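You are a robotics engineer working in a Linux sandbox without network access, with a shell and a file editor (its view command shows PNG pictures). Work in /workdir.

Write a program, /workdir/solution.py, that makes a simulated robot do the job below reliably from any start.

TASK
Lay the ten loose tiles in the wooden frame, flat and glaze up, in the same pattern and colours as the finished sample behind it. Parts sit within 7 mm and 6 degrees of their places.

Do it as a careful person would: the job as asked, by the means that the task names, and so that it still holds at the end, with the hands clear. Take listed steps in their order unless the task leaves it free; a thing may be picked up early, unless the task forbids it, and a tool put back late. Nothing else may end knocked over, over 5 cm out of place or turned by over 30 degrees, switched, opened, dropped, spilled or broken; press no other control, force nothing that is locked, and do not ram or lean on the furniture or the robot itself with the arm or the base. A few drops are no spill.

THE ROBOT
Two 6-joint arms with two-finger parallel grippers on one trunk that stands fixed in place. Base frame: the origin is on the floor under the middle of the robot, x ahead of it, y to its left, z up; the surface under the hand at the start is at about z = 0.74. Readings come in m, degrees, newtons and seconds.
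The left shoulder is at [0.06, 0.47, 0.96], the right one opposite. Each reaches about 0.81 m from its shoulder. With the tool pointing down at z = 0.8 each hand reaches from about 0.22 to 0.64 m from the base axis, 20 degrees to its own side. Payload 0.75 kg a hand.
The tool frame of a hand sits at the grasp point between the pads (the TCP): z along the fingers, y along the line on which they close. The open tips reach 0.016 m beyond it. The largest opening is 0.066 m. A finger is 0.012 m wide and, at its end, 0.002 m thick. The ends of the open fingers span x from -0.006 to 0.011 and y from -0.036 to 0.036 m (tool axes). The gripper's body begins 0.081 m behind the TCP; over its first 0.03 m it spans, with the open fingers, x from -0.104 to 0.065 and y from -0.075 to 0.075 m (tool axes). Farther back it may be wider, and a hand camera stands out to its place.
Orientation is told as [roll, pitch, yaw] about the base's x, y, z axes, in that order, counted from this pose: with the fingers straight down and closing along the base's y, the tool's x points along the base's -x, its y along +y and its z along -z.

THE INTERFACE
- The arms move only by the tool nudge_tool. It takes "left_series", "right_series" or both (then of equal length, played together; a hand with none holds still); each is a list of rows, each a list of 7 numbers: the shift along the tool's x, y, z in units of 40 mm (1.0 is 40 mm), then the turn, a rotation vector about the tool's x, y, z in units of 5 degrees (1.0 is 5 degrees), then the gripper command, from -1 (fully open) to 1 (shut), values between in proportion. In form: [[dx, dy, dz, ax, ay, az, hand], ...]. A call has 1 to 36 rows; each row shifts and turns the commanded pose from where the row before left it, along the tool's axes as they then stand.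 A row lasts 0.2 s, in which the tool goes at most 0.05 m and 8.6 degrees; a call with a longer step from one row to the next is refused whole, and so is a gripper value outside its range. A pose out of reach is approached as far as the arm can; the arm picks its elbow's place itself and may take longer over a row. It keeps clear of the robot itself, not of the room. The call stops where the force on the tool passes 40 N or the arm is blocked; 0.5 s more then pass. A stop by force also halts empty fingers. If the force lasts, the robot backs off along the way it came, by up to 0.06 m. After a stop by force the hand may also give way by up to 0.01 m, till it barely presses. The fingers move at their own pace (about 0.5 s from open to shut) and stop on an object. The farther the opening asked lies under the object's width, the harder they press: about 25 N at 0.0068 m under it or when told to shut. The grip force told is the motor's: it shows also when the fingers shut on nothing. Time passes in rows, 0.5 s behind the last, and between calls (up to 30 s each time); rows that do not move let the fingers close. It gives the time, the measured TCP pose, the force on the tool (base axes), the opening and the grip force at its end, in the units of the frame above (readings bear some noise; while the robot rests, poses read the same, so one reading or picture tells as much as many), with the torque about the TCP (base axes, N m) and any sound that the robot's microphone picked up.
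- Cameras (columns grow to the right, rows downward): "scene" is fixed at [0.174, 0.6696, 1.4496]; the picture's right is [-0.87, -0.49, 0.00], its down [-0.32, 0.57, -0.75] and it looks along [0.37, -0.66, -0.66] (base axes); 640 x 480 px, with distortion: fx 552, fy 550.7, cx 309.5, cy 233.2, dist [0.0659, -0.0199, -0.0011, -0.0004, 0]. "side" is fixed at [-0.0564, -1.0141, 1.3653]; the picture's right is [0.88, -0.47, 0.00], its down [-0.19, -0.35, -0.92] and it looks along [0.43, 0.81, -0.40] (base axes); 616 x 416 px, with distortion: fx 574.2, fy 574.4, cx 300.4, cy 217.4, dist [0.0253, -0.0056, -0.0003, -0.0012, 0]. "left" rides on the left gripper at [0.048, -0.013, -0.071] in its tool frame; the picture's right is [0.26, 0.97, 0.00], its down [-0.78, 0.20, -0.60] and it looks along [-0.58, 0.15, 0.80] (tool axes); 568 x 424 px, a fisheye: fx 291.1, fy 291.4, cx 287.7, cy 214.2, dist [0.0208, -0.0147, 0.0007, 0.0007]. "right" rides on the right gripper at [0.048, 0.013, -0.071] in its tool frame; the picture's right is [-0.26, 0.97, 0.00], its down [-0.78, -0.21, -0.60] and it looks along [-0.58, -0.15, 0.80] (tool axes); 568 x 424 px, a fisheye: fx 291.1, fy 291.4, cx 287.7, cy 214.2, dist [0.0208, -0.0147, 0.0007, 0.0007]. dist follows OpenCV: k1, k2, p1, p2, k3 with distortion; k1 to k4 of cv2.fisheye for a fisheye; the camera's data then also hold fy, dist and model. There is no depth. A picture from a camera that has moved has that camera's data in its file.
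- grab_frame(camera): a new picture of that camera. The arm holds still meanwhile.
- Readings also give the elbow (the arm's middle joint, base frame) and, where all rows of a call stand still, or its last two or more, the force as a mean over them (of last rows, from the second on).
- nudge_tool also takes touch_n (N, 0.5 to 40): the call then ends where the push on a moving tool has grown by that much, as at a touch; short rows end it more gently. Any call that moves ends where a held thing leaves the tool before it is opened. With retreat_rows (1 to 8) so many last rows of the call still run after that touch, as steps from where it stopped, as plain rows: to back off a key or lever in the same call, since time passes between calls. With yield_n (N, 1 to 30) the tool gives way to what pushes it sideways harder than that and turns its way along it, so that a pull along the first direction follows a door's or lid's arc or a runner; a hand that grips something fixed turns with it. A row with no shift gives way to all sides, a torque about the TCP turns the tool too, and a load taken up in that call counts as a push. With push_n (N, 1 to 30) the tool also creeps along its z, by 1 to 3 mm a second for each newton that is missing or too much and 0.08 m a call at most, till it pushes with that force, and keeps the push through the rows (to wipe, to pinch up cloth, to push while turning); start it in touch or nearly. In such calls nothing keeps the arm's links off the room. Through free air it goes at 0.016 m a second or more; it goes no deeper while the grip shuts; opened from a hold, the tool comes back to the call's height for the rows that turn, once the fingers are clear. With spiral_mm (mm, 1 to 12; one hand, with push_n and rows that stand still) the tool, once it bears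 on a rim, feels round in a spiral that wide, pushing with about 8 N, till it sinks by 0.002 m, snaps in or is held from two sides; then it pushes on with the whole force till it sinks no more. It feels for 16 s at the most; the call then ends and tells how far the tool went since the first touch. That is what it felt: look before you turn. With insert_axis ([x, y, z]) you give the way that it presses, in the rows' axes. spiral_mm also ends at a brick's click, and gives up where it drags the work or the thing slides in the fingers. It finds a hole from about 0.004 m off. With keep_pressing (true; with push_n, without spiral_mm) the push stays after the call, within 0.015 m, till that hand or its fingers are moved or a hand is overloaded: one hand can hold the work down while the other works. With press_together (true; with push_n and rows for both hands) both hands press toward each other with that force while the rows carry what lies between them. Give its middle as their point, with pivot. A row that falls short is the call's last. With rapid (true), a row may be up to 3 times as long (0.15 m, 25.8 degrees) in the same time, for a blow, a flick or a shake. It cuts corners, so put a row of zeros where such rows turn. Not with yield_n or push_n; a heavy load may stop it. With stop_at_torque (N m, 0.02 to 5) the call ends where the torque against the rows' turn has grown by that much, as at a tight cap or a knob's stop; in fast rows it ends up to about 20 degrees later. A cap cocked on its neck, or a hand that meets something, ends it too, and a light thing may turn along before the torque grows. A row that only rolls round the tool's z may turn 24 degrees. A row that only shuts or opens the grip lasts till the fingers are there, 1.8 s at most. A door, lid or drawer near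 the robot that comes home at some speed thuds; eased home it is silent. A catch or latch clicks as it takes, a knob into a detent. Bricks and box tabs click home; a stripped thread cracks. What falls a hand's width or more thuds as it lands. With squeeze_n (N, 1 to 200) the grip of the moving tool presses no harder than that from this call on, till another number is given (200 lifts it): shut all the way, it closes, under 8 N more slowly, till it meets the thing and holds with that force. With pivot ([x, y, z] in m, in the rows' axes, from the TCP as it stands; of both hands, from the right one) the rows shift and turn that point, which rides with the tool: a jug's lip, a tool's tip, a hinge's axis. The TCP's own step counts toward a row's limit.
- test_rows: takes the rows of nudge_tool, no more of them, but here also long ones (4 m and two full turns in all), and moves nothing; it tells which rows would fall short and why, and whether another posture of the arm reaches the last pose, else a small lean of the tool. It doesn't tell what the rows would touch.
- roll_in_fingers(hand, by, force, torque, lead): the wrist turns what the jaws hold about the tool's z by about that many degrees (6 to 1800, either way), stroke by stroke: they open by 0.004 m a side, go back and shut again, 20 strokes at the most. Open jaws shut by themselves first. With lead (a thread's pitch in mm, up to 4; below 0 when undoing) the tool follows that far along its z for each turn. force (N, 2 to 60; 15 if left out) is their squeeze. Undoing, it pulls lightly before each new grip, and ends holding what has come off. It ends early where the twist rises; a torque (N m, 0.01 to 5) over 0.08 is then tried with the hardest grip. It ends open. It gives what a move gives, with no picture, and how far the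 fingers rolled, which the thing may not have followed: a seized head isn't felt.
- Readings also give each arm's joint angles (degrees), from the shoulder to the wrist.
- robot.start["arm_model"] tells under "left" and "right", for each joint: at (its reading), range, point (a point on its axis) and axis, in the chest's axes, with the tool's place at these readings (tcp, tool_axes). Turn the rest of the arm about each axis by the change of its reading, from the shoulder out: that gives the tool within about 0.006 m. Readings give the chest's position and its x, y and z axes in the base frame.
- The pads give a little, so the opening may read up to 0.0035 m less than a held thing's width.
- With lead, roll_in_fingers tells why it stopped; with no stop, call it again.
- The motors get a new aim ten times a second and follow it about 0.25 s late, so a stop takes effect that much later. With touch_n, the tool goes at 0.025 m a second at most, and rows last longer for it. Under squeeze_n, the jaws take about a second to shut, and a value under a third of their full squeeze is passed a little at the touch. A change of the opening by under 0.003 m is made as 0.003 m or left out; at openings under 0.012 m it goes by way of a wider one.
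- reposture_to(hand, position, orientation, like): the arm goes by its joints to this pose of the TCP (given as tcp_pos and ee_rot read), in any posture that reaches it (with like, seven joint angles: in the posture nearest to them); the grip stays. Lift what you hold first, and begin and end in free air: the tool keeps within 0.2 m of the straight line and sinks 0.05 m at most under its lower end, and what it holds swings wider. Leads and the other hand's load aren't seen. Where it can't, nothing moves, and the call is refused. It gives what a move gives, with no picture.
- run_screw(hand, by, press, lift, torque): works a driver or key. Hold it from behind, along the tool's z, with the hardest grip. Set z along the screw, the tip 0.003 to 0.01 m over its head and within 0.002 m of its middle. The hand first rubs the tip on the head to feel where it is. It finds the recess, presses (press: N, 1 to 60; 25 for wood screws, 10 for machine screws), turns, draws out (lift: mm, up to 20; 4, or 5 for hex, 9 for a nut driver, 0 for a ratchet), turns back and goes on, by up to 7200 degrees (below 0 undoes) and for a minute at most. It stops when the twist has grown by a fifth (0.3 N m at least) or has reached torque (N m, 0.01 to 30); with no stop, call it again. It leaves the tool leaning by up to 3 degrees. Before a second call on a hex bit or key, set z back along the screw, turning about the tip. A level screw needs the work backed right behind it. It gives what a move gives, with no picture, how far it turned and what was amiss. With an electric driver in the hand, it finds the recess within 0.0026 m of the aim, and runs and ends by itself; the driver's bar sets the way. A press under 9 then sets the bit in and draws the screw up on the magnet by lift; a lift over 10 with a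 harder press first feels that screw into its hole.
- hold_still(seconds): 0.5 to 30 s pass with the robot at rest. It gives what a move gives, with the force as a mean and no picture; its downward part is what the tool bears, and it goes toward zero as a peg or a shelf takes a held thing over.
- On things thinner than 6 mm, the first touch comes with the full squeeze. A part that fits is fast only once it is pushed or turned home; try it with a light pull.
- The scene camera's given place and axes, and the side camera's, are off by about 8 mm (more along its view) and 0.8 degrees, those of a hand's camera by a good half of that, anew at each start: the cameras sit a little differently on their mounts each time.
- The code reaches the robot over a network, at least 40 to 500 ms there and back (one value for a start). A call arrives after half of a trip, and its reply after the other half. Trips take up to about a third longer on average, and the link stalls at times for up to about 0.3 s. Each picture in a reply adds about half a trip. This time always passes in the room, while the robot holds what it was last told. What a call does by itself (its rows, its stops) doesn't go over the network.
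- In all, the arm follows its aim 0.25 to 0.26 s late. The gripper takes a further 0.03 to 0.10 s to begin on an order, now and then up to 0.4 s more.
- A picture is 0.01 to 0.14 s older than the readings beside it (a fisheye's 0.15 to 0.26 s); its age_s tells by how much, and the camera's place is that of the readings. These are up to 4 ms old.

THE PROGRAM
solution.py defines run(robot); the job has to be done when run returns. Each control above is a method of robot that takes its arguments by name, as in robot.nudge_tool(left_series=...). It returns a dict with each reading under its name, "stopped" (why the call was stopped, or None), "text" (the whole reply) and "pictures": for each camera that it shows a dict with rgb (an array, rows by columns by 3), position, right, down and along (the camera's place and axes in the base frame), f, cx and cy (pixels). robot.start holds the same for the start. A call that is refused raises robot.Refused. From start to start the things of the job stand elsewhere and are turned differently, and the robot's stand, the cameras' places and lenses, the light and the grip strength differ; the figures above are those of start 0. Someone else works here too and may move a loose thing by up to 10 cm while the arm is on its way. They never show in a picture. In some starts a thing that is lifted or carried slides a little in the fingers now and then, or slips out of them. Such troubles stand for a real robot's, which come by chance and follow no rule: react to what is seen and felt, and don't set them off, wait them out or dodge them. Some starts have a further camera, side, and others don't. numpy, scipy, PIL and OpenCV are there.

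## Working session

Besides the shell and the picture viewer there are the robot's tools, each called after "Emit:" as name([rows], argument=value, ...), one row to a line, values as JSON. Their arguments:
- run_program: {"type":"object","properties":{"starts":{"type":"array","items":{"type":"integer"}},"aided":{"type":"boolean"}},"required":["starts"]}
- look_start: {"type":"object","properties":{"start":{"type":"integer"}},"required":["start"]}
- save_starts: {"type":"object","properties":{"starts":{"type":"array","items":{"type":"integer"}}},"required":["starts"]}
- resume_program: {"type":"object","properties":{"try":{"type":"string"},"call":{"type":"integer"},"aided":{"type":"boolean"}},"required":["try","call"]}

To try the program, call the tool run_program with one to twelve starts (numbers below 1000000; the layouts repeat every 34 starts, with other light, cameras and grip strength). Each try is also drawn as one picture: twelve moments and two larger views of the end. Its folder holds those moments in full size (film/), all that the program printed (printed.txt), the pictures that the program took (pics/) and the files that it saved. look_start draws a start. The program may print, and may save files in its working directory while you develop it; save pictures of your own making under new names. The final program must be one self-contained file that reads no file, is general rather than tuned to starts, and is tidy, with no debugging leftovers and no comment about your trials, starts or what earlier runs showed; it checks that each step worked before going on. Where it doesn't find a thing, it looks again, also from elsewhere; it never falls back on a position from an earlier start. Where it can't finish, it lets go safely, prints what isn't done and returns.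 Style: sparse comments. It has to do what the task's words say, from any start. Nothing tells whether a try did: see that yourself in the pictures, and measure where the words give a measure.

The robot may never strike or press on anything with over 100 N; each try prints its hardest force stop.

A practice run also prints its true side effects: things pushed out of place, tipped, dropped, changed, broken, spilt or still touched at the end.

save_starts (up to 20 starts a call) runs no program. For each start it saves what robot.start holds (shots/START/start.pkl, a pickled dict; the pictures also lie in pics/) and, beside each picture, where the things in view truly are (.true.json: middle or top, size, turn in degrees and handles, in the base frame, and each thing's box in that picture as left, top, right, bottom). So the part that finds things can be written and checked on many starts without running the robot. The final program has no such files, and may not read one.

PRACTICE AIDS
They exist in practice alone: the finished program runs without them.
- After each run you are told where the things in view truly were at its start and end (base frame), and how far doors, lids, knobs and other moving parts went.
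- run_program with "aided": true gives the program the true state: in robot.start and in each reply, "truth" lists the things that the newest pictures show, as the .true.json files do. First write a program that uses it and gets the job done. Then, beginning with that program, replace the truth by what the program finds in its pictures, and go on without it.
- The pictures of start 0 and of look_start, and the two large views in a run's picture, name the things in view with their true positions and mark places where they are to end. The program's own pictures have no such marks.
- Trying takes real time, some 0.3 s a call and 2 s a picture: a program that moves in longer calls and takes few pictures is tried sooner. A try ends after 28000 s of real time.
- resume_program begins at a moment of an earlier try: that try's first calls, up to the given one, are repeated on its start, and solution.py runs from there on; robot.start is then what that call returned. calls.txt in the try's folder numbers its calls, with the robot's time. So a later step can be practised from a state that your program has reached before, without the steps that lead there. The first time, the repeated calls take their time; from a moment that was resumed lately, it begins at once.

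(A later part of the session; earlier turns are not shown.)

```bash
cd /workdir/dev; sed -n 150,195p p2_vision.py; cat p4_find.py p5_world.py
```

```text
        best = np.argsort(-score, axis=1)[:, :4]
        i = np.clip(best, 1, sharp.shape[1] - 2)
        a, b, c = sharp[rows, i - 1], sharp[rows, i], sharp[rows, i + 1]
        self.offset = u[6:-6][i] + 0.5 * np.clip(0.5 * (a - c) / np.minimum(a - 2 * b + c, -1e-6), -1, 1)
        self.score = score[rows, best]

    def settle(self, J, centre, guesses, widths, weight=0.3):
        """Anneal from each guess toward the matches under a unit prior about centre; keep the best."""
        for width in widths:
            pull = self.nearness(guesses @ J.T, width)
            total = pull.sum(2)
            target = (pull * self.offset).sum(2) / (total + 1e-9)
            total = total / (total + 0.25) * weight / max(width * width / 2, 0.6)
            info = (J.T * total[:, None]) @ J + np.eye(len(centre))
            guesses = np.linalg.solve(info, ((total * target) @ J + centre)[..., None])[..., 0]
        fits = self.nearness(guesses @ J.T, widths[-1]).max(2)
        best = (fits.sum(1) * weight - 0.25 * ((guesses - centre) ** 2).sum(1)).argmax()
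        self.fit, self.info = fits[best], info[best]
        return guesses[best]

    def rate(self, body):
        """Note how many points a body shows and how well they fit, along whichever of its level axes does worse."""
        mine = self.owner == self.bodies.index(body)
        groups = [self.fit[mine & (np.abs(self.ways @ axis) > 0.9)] for axis in body.R.T[:2]]
        body.shown = min(map(len, groups))
        body.fit = min(group.mean() for group in groups) if body.shown else 0.0
        return self.fit[mine].mean() if mine.any() else 0.0

    def nearness(self, shifts, width):
        return self.score * np.exp(-0.5 * np.minimum(((self.offset - shifts[:, :, None]) / width) ** 2, 60))


def align(view, bodies, chosen, free, levels):
    """Shift and turn the view and the bodies named in free onto the picture's edges.

    free maps each to a 6 x k root of its pose covariance; levels are (reach in px, guesses).
    A body moves with its carrier. Returns the last edges, or None if none show.
    """
    rng = np.random.default_rng(0)
    ends = np.cumsum([0] + [root.shape[1] for root in free.values()])
    spans = {thing: slice(a, b) for thing, a, b in zip(free, ends, ends[1:])}
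    moved, edges = np.zeros(ends[-1]), None
    for reach, tries in levels:
        found = Edges(view, bodies, chosen, reach)
        if not found.count:
            break
def grid(a, b):
    return np.stack(np.meshgrid(a, b, indexing="ij"), -1).reshape(-1, 2)


def visible_tones(view, bodies, points):
    distance = np.linalg.norm(points - view.p, axis=1)
    clear = view.shows(points) & (cast(view.p, (points - view.p) / distance[:, None], bodies)[0] > distance - 0.002)
    return tone(sample(view.rgb, view.pixels(points)[None])[0])[clear]


def wood_tone(view, bodies, frame):
    """The board's tone, which serves as the picture's white balance; None if little of it shows."""
    flat = grid(np.linspace(-0.13, 0.13, 14), np.linspace(-0.4, 0.4, 40))
    tones = visible_tones(view, bodies, frame.p + np.c_[flat, np.full(len(flat), BOARD_Z - FLOOR_Z)] @ frame.R.T)
    return np.median(tones, 0) if len(tones) > 30 else None


def hues_of(chroma, white=0.36):
    """How much of each glaze's colour a chroma shows; white gets a fixed share."""
    size = np.linalg.norm(GLAZES, axis=1)
    along = chroma @ GLAZES.T / size
    across = np.sqrt(np.maximum((chroma ** 2).sum(-1)[..., None] - along ** 2, 0))
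    return np.insert(np.clip((along - across) / size, 0, 1), 0, white, axis=-1)


def tile_hues(view, bodies, tile, wood):
    """Hues of a tile's top and of those sides that show large enough, and the top's tone."""
    flat = grid(np.linspace(-0.75, 0.75, 7), np.linspace(-0.75, 0.75, 5))
    top = visible_tones(view, bodies, tile.p + (np.c_[flat, np.ones(len(flat))] * tile.half) @ tile.R.T)
    if len(top) < 12:
        return hues_of(np.zeros(2)), None
    hues = np.percentile(hues_of(top[:, 1:] - wood[1:] + WOOD), 60, axis=0)
    for k in range(4):
        line = heading(k * np.pi / 2) + np.linspace(-0.7, 0.7, 9)[:, None] * heading((k + 1) * np.pi / 2)
        line = tile.p + (line * tile.half + UP * 0.001) @ tile.R.T
        side = visible_tones(view, bodies, line)
        if len(side) > 6 and np.linalg.norm(view.pixels(line[4]) - view.pixels(line[4] + UP * THICK)) > 9:
            hues = np.maximum(hues, 0.6 * hues_of(np.median(side, 0)[1:] - wood[1:] + WOOD))
    return hues, np.median(top, 0)


def edge_maps(view, centre, yaw, span, cell, length):
    """Tone steps across x and across y, averaged along that length, on a level plane seen from above."""
    n, k = int(2 * span / cell) | 1, int(length / cell) | 1
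    u = (np.arange(n) - n // 2) * cell
    px = view.pixels(centre + np.c_[grid(u, u), np.zeros(n * n)] @ about_z(yaw).T).reshape(n, n, 2)
    tones, hidden = tone(sample(cv2.GaussianBlur(view.rgb, (0, 0), 0.7), px)), sample(view.hidden, px, 1)
    for angle in np.arange(0, 90, 5):
        M = cv2.getRotationMatrix2D((n // 2, n // 2), -float(angle), 1)
        turned, blind = cv2.warpAffine(tones, M, (n, n)), cv2.warpAffine(hidden, M, (n, n), borderValue=1)
        maps = []
        for axis, box in enumerate(((k, 1), (1, k))):
            step = sum(np.roll(turned, -d, axis) - np.roll(turned, d, axis) for d in (1, 2)) / 2
            maps.append(cv2.blur(step * (cv2.blur(blind, (5, 5)) < 0.01)[..., None], box))
        yield yaw + angle * DEG, maps


def peaks(score, least, yaw, centre, cell):
    spots = np.argwhere((score > least) & (score == cv2.dilate(score, np.ones((15, 15), np.uint8))))
    return [(score[i, j], centre + about_z(yaw) @ [(i - len(score) // 2) * cell, (j - len(score) // 2) * cell, 0])
            for i, j in spots]


def frame_in(view, centre, span):
    """The best fitting frame within that span of a place, or None."""
    cell, found, centre = 0.004, [], np.r_[centre[:2], RAIL_Z]
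    step = tone(PAINT["rail"][0]) - tone(PAINT["floor"][0])
    inner, outer = round(FRAME_IN / cell), round(FRAME_OUT / cell)
    for yaw, maps in edge_maps(view, centre, 0, span + FRAME_OUT, cell, 0.18):
        sides = []
        for axis, sign in itertools.product((0, 1), (1, -1)):
            inward = cv2.dilate(sign * maps[axis] @ step, np.ones((3, 3), np.uint8))
            outward = cv2.dilate(-sign * maps[axis] @ step, np.ones((3, 3), np.uint8))
            sides.append(np.clip(np.minimum(np.roll(inward, -sign * inner, axis), 1.5 * np.roll(outward, -sign * outer, axis))
                                 / (step @ step), 0, 0.8))
        found += [(*spot, yaw) for spot in peaks(np.mean(sides, 0), 0.2, yaw, centre, cell)]
    best = None
    for _, p, yaw in sorted(found, key=lambda spot: -spot[0])[:4]:
        frame = Frame(p, wrap(yaw, np.pi / 2))
        edges = align(view, [frame], [frame], {frame: flat_root(0.005, 3 * DEG)}, ((10, 10), (4, 1), (3, 1)))
        if edges and edges.count > 80:
            frame.fit, frame.shown = edges.fit.mean(), edges.count
            if best is None or frame.fit > best.fit:
                best = frame
    return best


def tile_spots(view, centre, span, height):
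    """Places, turns and cell counts where the view shows the outline of a tile's top at that height."""
    cell, found, centre = 0.0025, [], np.r_[centre[:2], height]
    half = round(WIDTH / 2 / cell)
    for yaw, maps in edge_maps(view, centre, 0, span, cell, 0.036):
        steps = [np.tanh(np.sqrt(np.einsum("ijk,ijk->ij", m, m)) / 0.17) for m in maps]
        shapes = [(1, yaw, 0, [np.roll(steps[axis], d, axis) for axis in (0, 1) for d in (half, -half)])]
        for axis in (0, 1):
            sides = [np.roll(steps[axis], d, axis) for d in (2 * half, -2 * half)]
            sides += [np.roll(steps[1 - axis], (d, e), (0, 1)) for d in (half, -half) for e in (half, -half)]
            shapes.append((2, yaw + axis * np.pi / 2, 0.5 * steps[axis], sides))
        inside = 0.3 * np.maximum(*steps)
        for cells, long_way, seam, sides in shapes:
            score = (np.mean(sides, 0) + np.min(sides, 0)) / 2 - np.maximum(seam, inside)
            found += [(*spot, long_way, cells) for spot in peaks(score, 0.38, yaw, centre, cell)]
    kept = []
    for spot in sorted(found, key=lambda spot: -spot[0]):
        if all(np.linalg.norm(spot[1] - other[1]) > 0.012 or spot[3] != other[3] for other in kept):
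            kept.append(spot)
    return kept[:24]


def read_sample(view, frame, wood):
    """Hues of the sample's cells and the strength of the seams below and right of them; None if not in view."""
    def spread(u, v, yaw):
        return (u[..., None] * np.array([np.cos(SAMPLE_SLOPE), 0, np.sin(SAMPLE_SLOPE)])
                + v[..., None] * np.array([0.0, 1.0, 0.0])) @ about_z(yaw).T

    tones = tone(cv2.GaussianBlur(view.rgb, (0, 0), 0.7))
    steep = np.sqrt(sum((cv2.Sobel(tones, -1, *d) ** 2).sum(2) for d in ((1, 0), (0, 1))))
    steep = cv2.GaussianBlur(np.tanh(steep / 0.3) * (1 - view.hidden), (0, 0), 1)
    middles = ((CELLS - 1) / 2 - np.arange(CELLS)) * PITCH
    lines, runs = (CELLS / 2 - np.arange(CELLS + 1)) * PITCH, (middles[:, None] + [-0.012, 0.012]).ravel()
    on, off = (np.vstack([grid(a, runs), grid(runs, a)]) for a in (lines, middles))
    weights = np.r_[np.full(len(on), 1 / len(on)), np.full(len(off), -1 / len(off))]
    centre, yaw = np.r_[frame.p[:2] + [0.25, 0], SAMPLE_Z], 0
    for shifts, spins in ((grid(np.arange(-0.08, 0.081, 0.006), np.arange(-0.15, 0.151, 0.004)), np.arange(-12, 13, 4)),
                          (grid(*[np.arange(-0.006, 0.007, 0.0015)] * 2), np.arange(-3, 3.1, 1))):
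        centres, turns = centre + np.c_[shifts, np.zeros(len(shifts))], yaw + spins * DEG
        scores = np.array([sample(steep, view.pixels(centres[:, None] + spread(*np.vstack([on, off]).T, a))) @ weights
                           for a in turns])
        i, j = np.unravel_index(scores.argmax(), scores.shape)
        centre, yaw = centres[j], turns[i]
    cells = grid(middles, middles)[:, None] + grid(*[np.linspace(-0.016, 0.016, 4)] * 2)
    cells = centre + spread(cells[..., 0], cells[..., 1], yaw)
    if scores.max() < 0.46 or view.shows(cells.reshape(-1, 3)).mean() < 0.97:
        return None
    chroma = sample(tones, view.pixels(cells))[..., 1:] - wood[1:] + WOOD
    seams = [[sample(steep, view.pixels(centre + spread(*(grid(middles, middles) + side).T, yaw))[None])[0]
              for side in sides] for sides in ([(-PITCH / 2, d) for d in (-0.015, 0, 0.015)],
                                               [(d, -PITCH / 2) for d in (-0.015, 0, 0.015)])]
    return np.median(hues_of(chroma, 0.22), axis=1), np.median(seams, axis=1)


def best_pattern(hues, seams, tiles):
    """The slots for these tiles that agree best with the sample's hues and seams, or None."""
    @functools.cache
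    def fill(free, stock):
        if not free:
            return 0, ()
        cell, best = free[0], (-np.inf, ())
        shapes = [((cell,), 0), ((cell, cell + CELLS), seams[0][cell])]
        shapes += [((cell, cell + 1), seams[1][cell])] if (cell + 1) % CELLS else []
        for (cells, seam), (count, colour) in itertools.product(shapes, set(stock)):
            if len(cells) == count and set(cells) <= set(free):
                i = stock.index((count, colour))
                score, rest = fill(tuple(c for c in free if c not in cells), stock[:i] + stock[i + 1:])
                best = max(best, (score + hues[cells, COLOURS.index(colour)].sum() - seam, ((cells, colour), *rest)))
        return best

    score, parts = fill(tuple(range(CELLS ** 2)), tuple(sorted((tile.cells, tile.colour) for tile in tiles)))
    return [Slot(*part) for part in parts] if np.isfinite(score) else None


def seen_tip(view, arm):
    """Where a hand's camera sees TIP between the open fingers, in its own axes."""
    view.p, view.R = arm.mount
    ends = []
    for side in (-1, 1):
        corner = view.pixels(TIP + [0, side * arm.gap / 2, 0]).astype(int) - 45
        patch = view.rgb[corner[1]:corner[1] + 90, corner[0]:corner[0] + 90].max(2)
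        patch = cv2.resize(patch, None, fx=4, fy=4, interpolation=cv2.INTER_CUBIC)
        dark = cv2.morphologyEx((patch < np.percentile(patch, 8) + 32).astype(np.uint8), cv2.MORPH_OPEN, np.ones((5, 5), np.uint8))
        _, labels, stats, _ = cv2.connectedComponentsWithStats(dark)
        finger = np.argwhere(labels == 1 + stats[1:, cv2.CC_STAT_AREA].argmax())[:, ::-1]
        ends.append((finger[(finger @ [0.6 * side, 1]).argmin()] + 0.5) / 4 - 0.5 + corner)
    rays = view.rays(ends)
    ranges = np.linalg.lstsq(np.c_[-rays[0], rays[1]], [0, arm.gap, 0], rcond=None)[0]
    return ranges @ rays / 2 @ view.R
class World:
    """What the pictures have shown of the frame, the tiles and the sample."""

    def __init__(self, frame):
        self.frame, self.tiles, self.readings = frame, [], []
        self.board = Body([frame.p[0] + 0.01, frame.p[1], BOARD_Z - BOARD_HALF[2]], frame.yaw, [(np.zeros(3), BOARD_HALF, "wood")])
        table = (UP * TABLE_Z, np.eye(3), 2 * LEVEL)
        easel = (np.r_[frame.p[:2] + [0.25, 0], SAMPLE_Z], turn([0, -SAMPLE_SLOPE, 0]), np.array([0.18, 0.2, 0.003]))
        self.furniture = [table, easel] + self.board.boxes()

    @property
    def bodies(self):
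        return [self.frame] + [tile for tile in self.tiles if tile.found]

    def boxes(self, without=None):
        return self.furniture + [box for body in self.bodies if body is not without for box in body.boxes()]

    def walls(self, without, level):
        """The boxes that stand above that level."""
        return [box for box in self.boxes(without) if box[0][2] + box[2][2] > level + 0.003]

    def level(self, p):
        """Height of what a tile with this middle would lie on."""
        framed = (np.abs(self.frame.local(p)[..., :2]) < FRAME_IN).all(-1)
        return np.where(framed, FLOOR_Z, np.where(self.on_board(p, 0), BOARD_Z, TABLE_Z))

    def on_board(self, p, margin):
        return (np.abs(self.board.local(p)[..., :2]) < BOARD_HALF[:2] + margin).all(-1)

    def lay(self, tile):
        level = self.level(tile.p)
        tile.p, tile.R, tile.flat = tile.p * LEVEL + UP * (level + THICK / 2), about_z(tile.yaw), True
        tile.carrier = self.frame if level == FLOOR_Z else None

    def refit(self, view, tile, shift=0.007, spin=6 * DEG):
        """Seek a tile near its place, lying flat or else propped on something; keep a pose only if it fits."""
        bodies = self.bodies if tile in self.bodies else self.bodies + [tile]
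        before, rating = (tile.p, tile.R, tile.flat), (tile.fit, tile.shown)
        reach = int(np.clip(2.2 * shift * view.f[0] / np.linalg.norm(tile.p - view.p), 6, 60))
        best = 0.0, before, rating
        for flat in (True, False):
            tile.p, tile.R, tile.flat = before
            if flat or tile.flat:
                self.lay(tile)
            if not flat and tile.flat:
                tile.p, tile.flat = tile.p + UP * 0.004, False
            root = flat_root(shift, spin) if flat else np.diag([shift, shift, 0.004, 8 * DEG, 8 * DEG, spin])
            edges = align(view, bodies, [tile], {tile: root}, ((reach, 50 if flat else 150), (max(reach // 4, 4), 10), (3, 1)))
            if edges:
                score = edges.rate(tile)
                if flat:
                    score -= 40 * max(-clearance(tile.place(tile.rim), self.walls(tile, tile.p[2] - THICK / 2)) - 0.003, 0)
                else:
                    score -= 0.08 + 40 * max(abs(self.support(tile)) - 0.003, 0) + 0.1 * (not self.raised(tile))
                if score > max(best[0], 0.42) and tile.shown >= 3 and tile.fit > 0.3:
                    best = score, (tile.p, tile.R, flat), (tile.fit, tile.shown)
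            if best[0] > 0.85:
                break
        (tile.p, tile.R, tile.flat), (tile.fit, tile.shown) = best[1:]
        if tile.flat or not self.raised(tile):
            self.lay(tile)
        return best[0]

    def raised(self, tile):
        """Whether a corner of a tile is high enough to rest on a rail or on another tile."""
        return tile.place(tile.corners)[:, 2].max() > self.level(tile.p) + THICK + 0.0048

    def support(self, tile):
        """How far a tile's underside hovers over the things beneath it."""
        return clearance(tile.place(tile.rim * 0.97 - UP * THICK / 2), self.boxes(tile))

    def observe(self, view, root, loose, held=None):
        """Fit the view and all bodies together, those in loose less bound to their places; None if that fails."""
        bodies = self.bodies
        before = [(body.p, body.R) for body in bodies]
        free = {view: root}
        for body in bodies:
            slack = 0.0025 if body in loose else 0.0006
            spin = slack / (0.2 if body is self.frame else 0.07)
            free[body] = held[1] if held and body is held[0] else flat_root(slack, spin) if body.flat else full_root(slack, spin)
        edges = align(view, bodies, bodies, free, ((12, 1), (5, 1), (3, 1)) if view.fisheye else ((4, 1), (3, 1)))
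        for body in bodies:
            body.fit, body.shown = 0.0, 0
            if edges:
                edges.rate(body)
        if edges and edges.fit.mean() > 0.35:
            for tile in bodies[1:]:
                if not (tile.flat or tile.carrier is view or self.raised(tile)):
                    self.lay(tile)
            return edges
        for body, pose in zip(bodies, before):
            body.p, body.R = pose
        return None

    def review(self, view):
        """Seek those bodies anew that should show well and do not; one that is missed twice is lost."""
        for body in self.bodies:
            way = view.p - body.p
            plain = body.shown >= 6 and way[2] > 0.35 * np.linalg.norm(way) and body.carrier is not view
            if plain and body.fit < 0.25 and not (self.refind_frame(view) if body is self.frame else self.refit(view, body)):
                body.missed += 1
                body.found = body.missed < 2
            elif plain:
                body.missed = 0

    def refind_frame(self, view):
        """Seek the frame round its last place; the tiles in it are taken to have gone with it."""
        seen, frame = frame_in(view, self.frame.p, 0.14), self.frame
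        if seen is None or seen.fit < 0.5:
            return False
        Q = seen.R @ frame.R.T
        for tile in self.tiles:
            if tile.carrier is frame:
                tile.p, tile.R = seen.p + Q @ (tile.p - frame.p), Q @ tile.R
        frame.p, frame.R, frame.found, frame.missed = seen.p, seen.R, True, 0
        return True

    def study(self, view):
        """Note the colours of the tiles and of the sample."""
        wood = wood_tone(view, self.bodies, self.frame)
        if wood is not None:
            for tile in self.bodies[1:]:
                if tile.fit > 0.45:
                    tile.paint(tile_hues(view, self.bodies, tile, wood)[0])
            reading = read_sample(view, self.frame, wood)
            self.readings += [reading] if reading else []

    def discover(self, view, heights, stock):
        """Match the unknown tiles that show with their tops at these heights to lost ones, or add them up to this stock."""
        wood = wood_tone(view, self.bodies, self.frame)
        if wood is None:
            return
        options = []
        for height in heights:
            for score, p, yaw, cells in tile_spots(view, self.board.p, BOARD_HALF[1] + 0.06, height):
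                tile = Tile(p - UP * THICK / 2, yaw, "white", cells)
                if not self.on_board(p, 0.02) or self.taken(view, tile):
                    continue
                hues, top = tile_hues(view, self.bodies + [tile], tile, wood)
                tile.paint(hues)
                if top is None or np.linalg.norm(top[1:] - wood[1:]) < 0.1 and top[0] < wood[0] + 0.15:
                    continue
                tile.flat = abs(self.level(p) + THICK - height) < 0.002
                fit = self.refit(view, tile, 0.004, 4 * DEG)
                if fit > 0.52 and (tile.colour != "white" or top[0] > wood[0] - 0.15):
                    options.append((fit + score + tile.flat, tile))
        for _, tile in sorted(options, key=lambda option: -option[0]):
            if not self.taken(view, tile):
                self.adopt(tile, stock)

    def taken(self, view, tile):
        """Whether a known tile already fills this one's place, or accounts for it in the picture."""
        inner = tile.place(tile.rim * 0.6 + UP * 0.002)
        rays = inner - view.p
        who = cast(view.p, rays / np.linalg.norm(rays, axis=1)[:, None], self.bodies)[1]
        return any((np.abs(other.local(inner)) < other.half + UP * 0.002).all(1).any() or other.fit > 0.4 and (who == i).mean() > 0.7
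                   for i, other in enumerate(self.bodies) if i)

    def adopt(self, seen, stock):
        lost = [tile for tile in self.tiles if not tile.found and tile.cells == seen.cells and seen.colour in (tile.colour, "white")]
        if lost:
            tile = min(lost, key=lambda tile: np.linalg.norm(tile.p - seen.p) + (tile.colour != seen.colour))
            tile.p, tile.R, tile.flat, tile.carrier, tile.found, tile.missed = seen.p, seen.R, seen.flat, seen.carrier, True, 0
        elif len(self.bodies) <= stock:
            self.tiles.append(seen)

    def pattern(self):
        """The slots for the tiles found and in how many cells they differ from the sample; None while anything is missing."""
        tiles = self.bodies[1:]
        if not self.readings or len(tiles) != TILES or sum(tile.cells for tile in tiles) != CELLS ** 2:
            return None
        hues = np.max([hues for hues, _ in self.readings], axis=0)
        slots = best_pattern(hues, np.mean([seams for _, seams in self.readings], axis=0), tiles)
        if slots is None:
            return None
        shown = np.array(COLOURS)[hues.argmax(1)].reshape(CELLS, CELLS)
        return slots, sum(shown[tuple(spot)] != slot.colour for slot in slots for spot in slot.spots)

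    def misfit(self, slot):
        """How far a slot's tile lies from its place, and by what angle."""
        tile = slot.tile
        return (np.linalg.norm(self.frame.local(tile.p) - slot.middle),
                abs(wrap(tile.yaw - self.frame.yaw - slot.yaw, tile.period)))

    def seated(self, slot, shift, spin):
        off, turned = self.misfit(slot)
        return slot.tile.found and slot.tile.flat and off < shift and turned < spin
```

```bash
cd /workdir/dev; cat p6_plan.py
```

```text
Grasp = collections.namedtuple("Grasp", "cost arm tile point axes opening")
Push = collections.namedtuple("Push", "cost arm tile contact normal way end axes standoff")
Landing = collections.namedtuple("Landing", "cost place R lined")

ROOM = 0.0019
PACK = 0.0024
ABREAST = 0.04
STEEPEST = 47 * DEG
SLACK = 0.003


@functools.cache
def shoves(cells):
    """Straight pushes with one point, in a tile's axes: contacts, normals, ways, and the tile's pose after each mm."""
    half = Tile(np.zeros(3), 0, "white", cells).half
    rays = []
    for k, slant in itertools.product(range(4), np.arange(-20, 21, 10) * DEG):
        normal, along = heading(k * np.pi / 2), heading((k + 1) * np.pi / 2)
        n = int((np.abs(along) @ half - 0.008) / 0.003)
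        rays += [(along * 0.003 * i - normal * half, normal, heading(k * np.pi / 2 + slant)) for i in range(-n, n + 1)]
    contacts, normals, ways = map(np.array, zip(*rays))
    gyration = 0.5 * half @ half
    shift, spin, poses = np.zeros_like(ways), np.zeros(len(ways)), []
    for _ in range(23):
        lever, normal = (np.einsum("nij,nj->ni", about_z(spin), v) for v in (contacts, normals))
        inertia = gyration + (lever ** 2).sum(1)
        step = (gyration * ways + lever * (lever * ways).sum(1)[:, None]) / inertia[:, None]
        shift, spin = shift + 0.001 * step, spin + 0.001 * np.cross(lever, ways)[:, 2] / inertia
        poses.append(np.c_[shift, spin, (step * normal).sum(1) > np.cos(30 * DEG) * np.linalg.norm(step, axis=1)])
    poses = np.stack(poses, 1)
    return contacts, normals, ways, poses[..., :3], poses[..., 3], np.logical_and.accumulate(poses[..., 4] > 0, axis=1)


def nose(R, depth, normal):
    """Where the shut fingers meet a tile's side, level from TIP, with TIP that deep under the tile's top."""
    points = hand_points(0) @ R.T
    low = points[points[:, 2] < max(depth - 0.0005, 0.001)]
    return low[low @ normal > (low @ normal).max() - 0.0007].mean(0) * LEVEL


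def far_grip(tile):
    """How far behind its middle a tile may be gripped."""
    return 0.034 if tile.cells == 2 else 0.011


def push_cost(short):
    return np.minimum(short / 0.003, 1 + short / 0.02)


class Planner:
    """Chooses grasps, places to let go and pushes, within the arms' reach and clear of other things."""

    def __init__(self, world, arms, slots):
        self.world, self.arms, self.slots, self.arm = world, arms, slots, None
        self.rng = np.random.default_rng(0)
        self.assign()

    def shortfall(self, arm, slot):
        """How far short of its slot this arm would have to let a tile go."""
        frame, shorts = self.world.frame, np.arange(0, 0.3, 0.002)
        best = shorts[-1]
        for azimuth in frame.yaw + slot.yaw + np.arange(0, 6, slot.cells * np.pi / 2):
            tips = frame.place(slot.middle - np.outer(shorts, [1, 0, 0])) - heading(azimuth) * far_grip(slot)
            best = shorts[arm.spare(tips, leaning(azimuth, STEEPEST)) > SLACK].min(initial=best)
        return best

    def assign(self):
        """Give each slot a tile, and order the slots so that the arm nearest the hardest one packs away from itself."""
        tiles, frame = self.world.tiles, self.world.frame
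        nearest = [np.argmin([np.linalg.norm(arm.shoulder - tile.p) for arm in self.arms]) for tile in tiles]
        short = np.array([[self.shortfall(arm, slot) for arm in self.arms] for slot in self.slots])
        other = np.array([[100 * (slot.cells != tile.cells) + 10 * (slot.colour != tile.colour)
                           + 0.05 * np.linalg.norm(frame.place(slot.middle) - tile.p) ** 2 for tile in tiles] for slot in self.slots])
        for i, j in zip(*linear_sum_assignment(short[:, nearest] + other)):
            self.slots[i].tile = tiles[j]
        waiting, self.slots = [self.slots[i] for i in np.argsort(-short.min(1), kind="stable")], []
        self.packing = np.array([[1, 0, 0], [0, -1 if waiting[0].middle[1] > 0 else 1, 0]])
        while waiting:
            self.slots.append(next(slot for slot in waiting
                                   if not any(slot.borders(other, way) for other in waiting for way in self.packing)))
            waiting.remove(self.slots[-1])

    def rooms(self, slot, place):
        """Places round this one for a slot's tile, and how far it stays from each nearby wall there."""
        frame, steps = self.world.frame, np.arange(-0.008, 0.0081, 0.0005)
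        places = place + np.c_[grid(steps, steps), np.zeros(len(steps) ** 2)] @ frame.R.T
        rims = places[:, None] + slot.tile.rim @ about_z(frame.yaw + slot.yaw).T - UP * 0.003
        walls = self.world.walls(slot.tile, FLOOR_Z)
        return places, gaps(rims, [box for box, gap in zip(walls, gaps(rims[len(rims) // 2], walls)) if gap.min() < 0.014]).min(-1)

    def berth(self, slot):
        """The place to lower a slot's tile into that best keeps off its neighbours, and the room left there."""
        middle = self.world.frame.place(slot.middle)
        places, room = self.rooms(slot, middle)
        best = (np.exp(-room / 0.00055).sum(0) + 1200 * ((places - middle) ** 2).sum(1)).argmin()
        return places[best], room[:, best].min(initial=0.01)

    def home(self, slot):
        """A slot's middle, packed toward the tiles laid before so as to leave room for those to come."""
        ways = [way for way in self.packing if any(slot.borders(other, -way) for other in self.slots)]
        return self.world.frame.place(slot.middle + sum(way * min(self.play(slot, way) - 0.0004, PACK) for way in ways))

    def snug(self, arm, slot, landing, hold):
        """The landing after sliding the lowered tile toward its home, as far as room and reach allow."""
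        frame, home = self.world.frame, self.home(slot)
        if not landing.lined or np.linalg.norm(home - landing.place) > ABREAST:
            return landing
        places, room = self.rooms(slot, landing.place)
        short = np.abs((places - home) @ frame.R).sum(1) + 0.3 * np.linalg.norm(places - landing.place, axis=1)
        short += 3 * np.maximum(0.0004 - room, 0).sum(0) + (arm.spare(places - landing.R @ hold[0] + UP * 0.005, landing.R) < 0.001)
        return landing._replace(place=places[short.argmin()])

    def lack(self, arm, tile, places, yaws):
        """How much reach and finger room this arm lacks to grasp a tile that lies flat at these poses."""
        boxes, best = self.world.walls(tile, BOARD_Z), np.full(len(places), np.inf)
        for way in np.arange(0, 6, tile.period):
            spins = about_z(yaws + way)
            tips, R = places - spins[:, :, 0] * far_grip(tile), spins @ leaning(0, STEEPEST)
            lack = np.maximum(SLACK + 0.005 - arm.spare(tips, R), 0)
            near = lack < 0.02
            room = clearance(tips[near, None] + hand_points(0.061, 0.005) @ R[near].transpose(0, 2, 1), boxes)
            lack[near] += 3 * np.maximum(0.004 - room, 0)
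            best = np.minimum(best, lack + 0.03 * ~near)
        return best

    def spots(self, slot):
        """Where a slot's tile may be let go, with the cost of finishing from there: in its slot, short of it, or for the other arm."""
        world, frame, tile = self.world, self.world.frame, slot.tile
        (berth, room), shorts = self.berth(slot), np.arange(0, 0.16, 0.002)
        line, yaw = berth - np.outer(shorts, frame.R[:, 0]), frame.yaw + slot.yaw
        free = clearance(line[:, None] + tile.rim @ about_z(yaw).T, world.walls(tile, FLOOR_Z)) > min(room, 0.0015) - 0.0012
        free = np.logical_and.accumulate(free | (shorts == 0))
        places, yaws, costs, lined = line[free], np.full(free.sum(), yaw), push_cost(shorts[free]), free.sum()
        aside = grid(np.arange(-0.09, 0.07, 0.02), np.arange(-0.33, 0.34, 0.02))
        aside = frame.place(np.c_[aside, np.zeros(len(aside))])
        aside[:, 2] = world.level(aside) + THICK / 2
        for yaw, level in itertools.product(frame.yaw + np.arange(0, tile.period, np.pi / 2), (BOARD_Z, FLOOR_Z)):
            rims = aside[:, None] + tile.rim @ about_z(yaw).T
            free = (world.level(rims) == level).all(1) & (clearance(rims, world.walls(tile, level)) > 0.004)
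            free &= gaps(rims - UP * 0.02, world.walls(tile, level)[1:]).min(axis=(0, 2)) > 0.012
            places, yaws, costs = np.r_[places, aside[free]], np.r_[yaws, [yaw] * free.sum()], np.r_[costs, [12] * free.sum()]
        for arm in self.arms:
            onward = 2.6 + push_cost(self.shortfall(arm, slot)) + np.linalg.norm(places - berth, axis=1)
            better = np.flatnonzero(onward < costs)
            if len(better):
                better = better[self.lack(arm, tile, places[better], yaws[better]) == 0]
                costs[better] = onward[better]
        return places, yaws, costs, lined

    def landing(self, arm, tile, hold, spots, now, slack):
        """The best of the spots that the arm reaches with the tile held so, turning little from the tool axes now."""
        places, yaws, costs, lined = spots
        options = []
        for way in np.arange(0, 6, tile.period):
            R = about_z(yaws + way) @ hold[1].T
            spare = arm.spare(places - R @ hold[0] + UP * 0.005, R)
            swing = np.arccos(np.clip(((R * now).sum((1, 2)) - 1) / 2, -1, 1))
            cost = costs + 0.1 * swing + 0.5 * np.clip(1 - spare / 0.025, 0, 1) + np.where(spare < slack, np.inf, 0)
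            options.append(Landing(cost.min(), places[cost.argmin()], R[cost.argmin()], cost.argmin() < lined))
        return min(options, key=lambda option: option.cost)

    def grasps(self, tile, margin):
        boxes = self.world.boxes(tile)
        backs = np.array([0, 0.4, 0.7, 1] if tile.cells == 2 else [0, 0.5, 1]) * far_grip(tile)
        backs = backs if tile.flat else np.r_[backs, -backs[1:], 1.3 * backs[-1]]
        for arm, way, lean, back in itertools.product(self.arms, np.arange(0, 6, tile.period), np.linspace(23 * DEG, STEEPEST, 5), backs):
            point, axes = UP * max(0.003 - margin, 0) * 0.7 - heading(way) * back, leaning(way, lean)
            tip, R = tile.place(point), tile.R @ axes
            spare = arm.spare(tip, R)
            if spare < SLACK:
                continue
            rooms = clearance(tip + np.array([hand_points(o) for o in (WIDTH, 0.057, 0.061, OPEN)]) @ R.T, boxes)
            room, opening = max((min(room, rooms[0], (o - WIDTH) / 2, 0.004), o) for room, o in zip(rooms[1:], (0.057, 0.061, OPEN)))
            if room >= margin:
                cost = (0.2 * ((lean - 32 * DEG) / (15 * DEG)) ** 2 + 0.3 * (back / far_grip(tile)) ** 2 + 300 * (0.004 - room)
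                        + 0.3 * max(1 - spare / 0.025, 0) + 10 * (OPEN - opening))
                yield Grasp(cost, arm, tile, point, axes, opening)

    def transfer(self, slot, margin):
        """The grasp from which the tile gets into its slot most easily."""
        tile, spots, options = slot.tile, self.spots(slot), []
        for grasp in self.grasps(tile, margin):
            hold = -grasp.point @ grasp.axes, grasp.axes.T
            landing = self.landing(grasp.arm, tile, hold, spots, tile.R @ grasp.axes, SLACK)
            options.append((grasp._replace(cost=grasp.cost + landing.cost + self.jitter(slot)), landing, hold))
        for grasp, landing, hold in sorted(options, key=lambda option: option[0].cost):
            if (grasp.cost < np.inf and grasp.arm.postures(tile.place(grasp.point), tile.R @ grasp.axes)
                    and grasp.arm.postures(landing.place - landing.R @ hold[0] + UP * 0.005, landing.R)):
                return grasp
        return None

    def jitter(self, slot):
        """Varies the choice once a slot has taken many tries."""
        return 0.1 * max(slot.tries - 4, 0) * self.rng.random()

    def stance(self, tile, contact, normal, way, length, margin):
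        """The best way for shut fingers to make this push, given in the tile's axes, or None."""
        boxes, options = self.world.boxes(tile), []
        depth = 0.0026 + 0.7 * margin
        touch = tile.place(contact + UP * THICK / 2) - UP * depth
        normal, direction = heading(bearing(tile.R @ normal)), heading(bearing(tile.R @ way))
        for arm, swing, lean in itertools.product(self.arms, np.arange(-75, 76, 25) * DEG, np.array([5, 15, 26, 37, 47, 54]) * DEG):
            R = leaning(bearing(touch - arm.shoulder) + swing, lean)
            if arm.spare(touch + direction * length, R) < SLACK - 0.012:
                continue
            shallow, ahead, deep = (nose(R, depth + d, normal) for d in (-0.0015, 0, 0.0015))
            track = touch - ahead + np.outer([-0.007, -0.004, -0.002, length / 2, length], direction)
            spare = arm.spare(track, R).min()
            if spare < SLACK:
                continue
            rooms = clearance(track[:, None] + hand_points(0) @ R.T, boxes)
            room, standoff = max((min(rooms[i:].min(), standoff, 0.004), standoff) for i, standoff in enumerate((0.007, 0.004, 0.002)))
            if room >= margin:
                cost = (80 * np.linalg.norm(deep - shallow) + 300 * (0.004 - room) + 0.4 * max(1 - spare / 0.04, 0) + 0.4 * (lean > STEEPEST)
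                        + (0.2 * np.linalg.norm(turn_of(R @ arm.pose()[1].T)) if arm is self.arm else 0.5 + 0.1 * abs(swing)))
                end = self.world.frame.local(touch + direction * length)
                options.append(Push(cost, arm, tile, tile.local(touch), normal @ tile.R, direction @ tile.R, end, R, standoff))
        return next((push for push in sorted(options, key=lambda push: push.cost) if push.arm.postures(touch, push.axes)), None)

    def shove(self, tile, error, margin):
        """The push that most lessens error(places, yaws) without running the tile into anything."""
        contacts, normals, ways, shifts, spins, sticks = shoves(tile.cells)
        now = error(tile.p[None], np.array([tile.yaw]))[0]
        steps = np.array([1, 2, 3, 4, 5, 7, 9, 11, 13, 16, 19, 22])
        places, yaws = tile.place(shifts[:, steps]), tile.yaw + spins[:, steps]
        walls, outline = self.world.walls(tile, tile.p[2] - THICK / 2), tile.rim[::5]
        walls = [box for box, gap in zip(walls, gaps(tile.place(tile.rim), walls)) if gap.min() < 0.04]
        room = clearance(places.reshape(-1, 1, 3) + outline @ about_z(yaws.ravel()).transpose(0, 2, 1), walls).reshape(yaws.shape)
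        squeeze = np.maximum.accumulate(np.maximum(min(clearance(tile.place(outline), walls), 0) - room, 0), axis=1)
        cost = error(places.reshape(-1, 3), yaws.ravel()).reshape(yaws.shape) + 2 * squeeze + 0.00002 * steps
        cost = np.where(sticks[:, steps], cost, np.inf) + 0.01 * (1 - (ways * normals).sum(1))[:, None]
        refused = []
        for i, j in zip(*np.unravel_index(np.argsort(cost, axis=None), cost.shape)):
            if cost[i, j] > now - min(0.25 * now, 0.004) or len(refused) > 30:
                return None
            length = 0.001 * (steps[j] + 1)
            if not any(np.linalg.norm(contacts[i] - contact) < 0.007 and length > 0.6 * other for contact, other in refused):
                push = self.stance(tile, contacts[i], normals[i], ways[i], length, margin)
                if push:
                    return push
                refused.append((contacts[i], length))
        return None

    def play(self, slot, way):
        """How far a slot's tile can go that way before its row is packed against the rail."""
        beyond = [self.play(other, way) + PITCH - WIDTH for other in self.slots if slot.borders(other, way)]
        return min(beyond, default=FRAME_IN - (CELLS * PITCH - PITCH + WIDTH) / 2)

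    def widen(self, slot, berth, margin):
        """A push that moves a laid neighbour out of a slot that is too tight."""
        frame, options = self.world.frame, []
        middle = frame.local(berth)
        for axis in (0, 1):
            faces, found = [FRAME_IN - sign * middle[axis] for sign in (1, -1)], []
            for sign, other in itertools.product((1, -1), self.slots):
                way = sign * np.eye(3)[axis]
                if other.done and slot.borders(other, way):
                    rim = frame.local(other.tile.place(other.tile.rim))
                    face = ((rim - middle) @ way)[np.abs(rim - middle)[:, 1 - axis] < slot.half[1 - axis] + 0.002].min(initial=1)
                    gain = (other.middle - middle) @ way - other.half[axis] + min(self.play(other, way), 0.004) - face
                    faces.append(face)
                    found.append((gain, other.tile, way))
            lack = ROOM + slot.half[axis] - min(faces)
            options += [(min(gain, 2 * lack + 0.002), tile, way) for gain, tile, way in found if lack > 0]
        for gain, tile, way in sorted(options, key=lambda option: -option[0]):
            if gain < 0.0012:
                break
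            normal = np.round(way @ frame.R.T @ tile.R)
            across = np.cross(UP, normal)
            within = np.abs(np.cross(UP, way)) @ slot.half
            for edge in (0.011, 0.018, 0.025):
                aside = np.clip(0, *(tile.local(berth) @ across + np.array([edge - within, within - edge])))
                push = self.stance(tile, across * aside - normal * tile.half, normal, normal, gain + 0.0005, margin)
                if push:
                    return push
        return None

    def downhill(self, tile, goal, extra, margin):
        """A push on the raised side of a propped tile, on to the goal and that much farther."""
        normals = [heading(k * np.pi / 2) for k in range(4)]
        normals.sort(key=lambda normal: tile.R[2] @ (normal * tile.half) - 0.5 * np.clip(tile.local(goal) @ normal, -0.01, 0.01))
        for normal in normals[:2]:
            length = np.clip((goal - tile.p) @ heading(bearing(tile.R @ normal)), 0, 0.02) + extra
            push = self.stance(tile, -normal * tile.half, normal, normal, length, margin)
            if push:
                return push
        return None

    def next_move(self, slot, margin):
        """The grasp or push that brings a slot's tile nearer to its place, or None."""
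        frame, tile = self.world.frame, slot.tile
        (berth, room), (off, turned) = self.berth(slot), self.world.misfit(slot)
        goal = self.home(slot) if off < ABREAST else berth

        def error(places, yaws):
            spin = np.abs(wrap(yaws - frame.yaw - slot.yaw, tile.period))
            return np.abs((places - goal) @ frame.R[:, :2]).sum(1) + 0.8 * spin * np.linalg.norm(tile.half)

        def lack(places, yaws):
            return np.min([self.lack(arm, tile, places, yaws) for arm in self.arms], axis=0)

        if room < ROOM and off > 0.02 and slot.widened < 5 and (push := self.widen(slot, berth, margin)):
            slot.widened += 1
            return push
        if not tile.flat and off < 0.018 and turned < 15 * DEG and slot.tries % 5:
            if push := self.downhill(tile, berth, 0.003 + turned * tile.half[0], margin):
                return push
        grasp = self.transfer(slot, margin)
        if tile.flat and tile.carrier is frame:
            cost = push_cost(error(tile.p[None], np.array([tile.yaw]))[0])
            if (grasp is None or cost < 2 + grasp.cost - self.jitter(slot)) and (push := self.shove(tile, error, margin)):
                return push
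        if grasp or self.world.seated(slot, *LOOSE):
            return grasp
        return self.shove(tile, lack, margin) if tile.flat else self.downhill(tile, tile.p, 0.015, margin)
```

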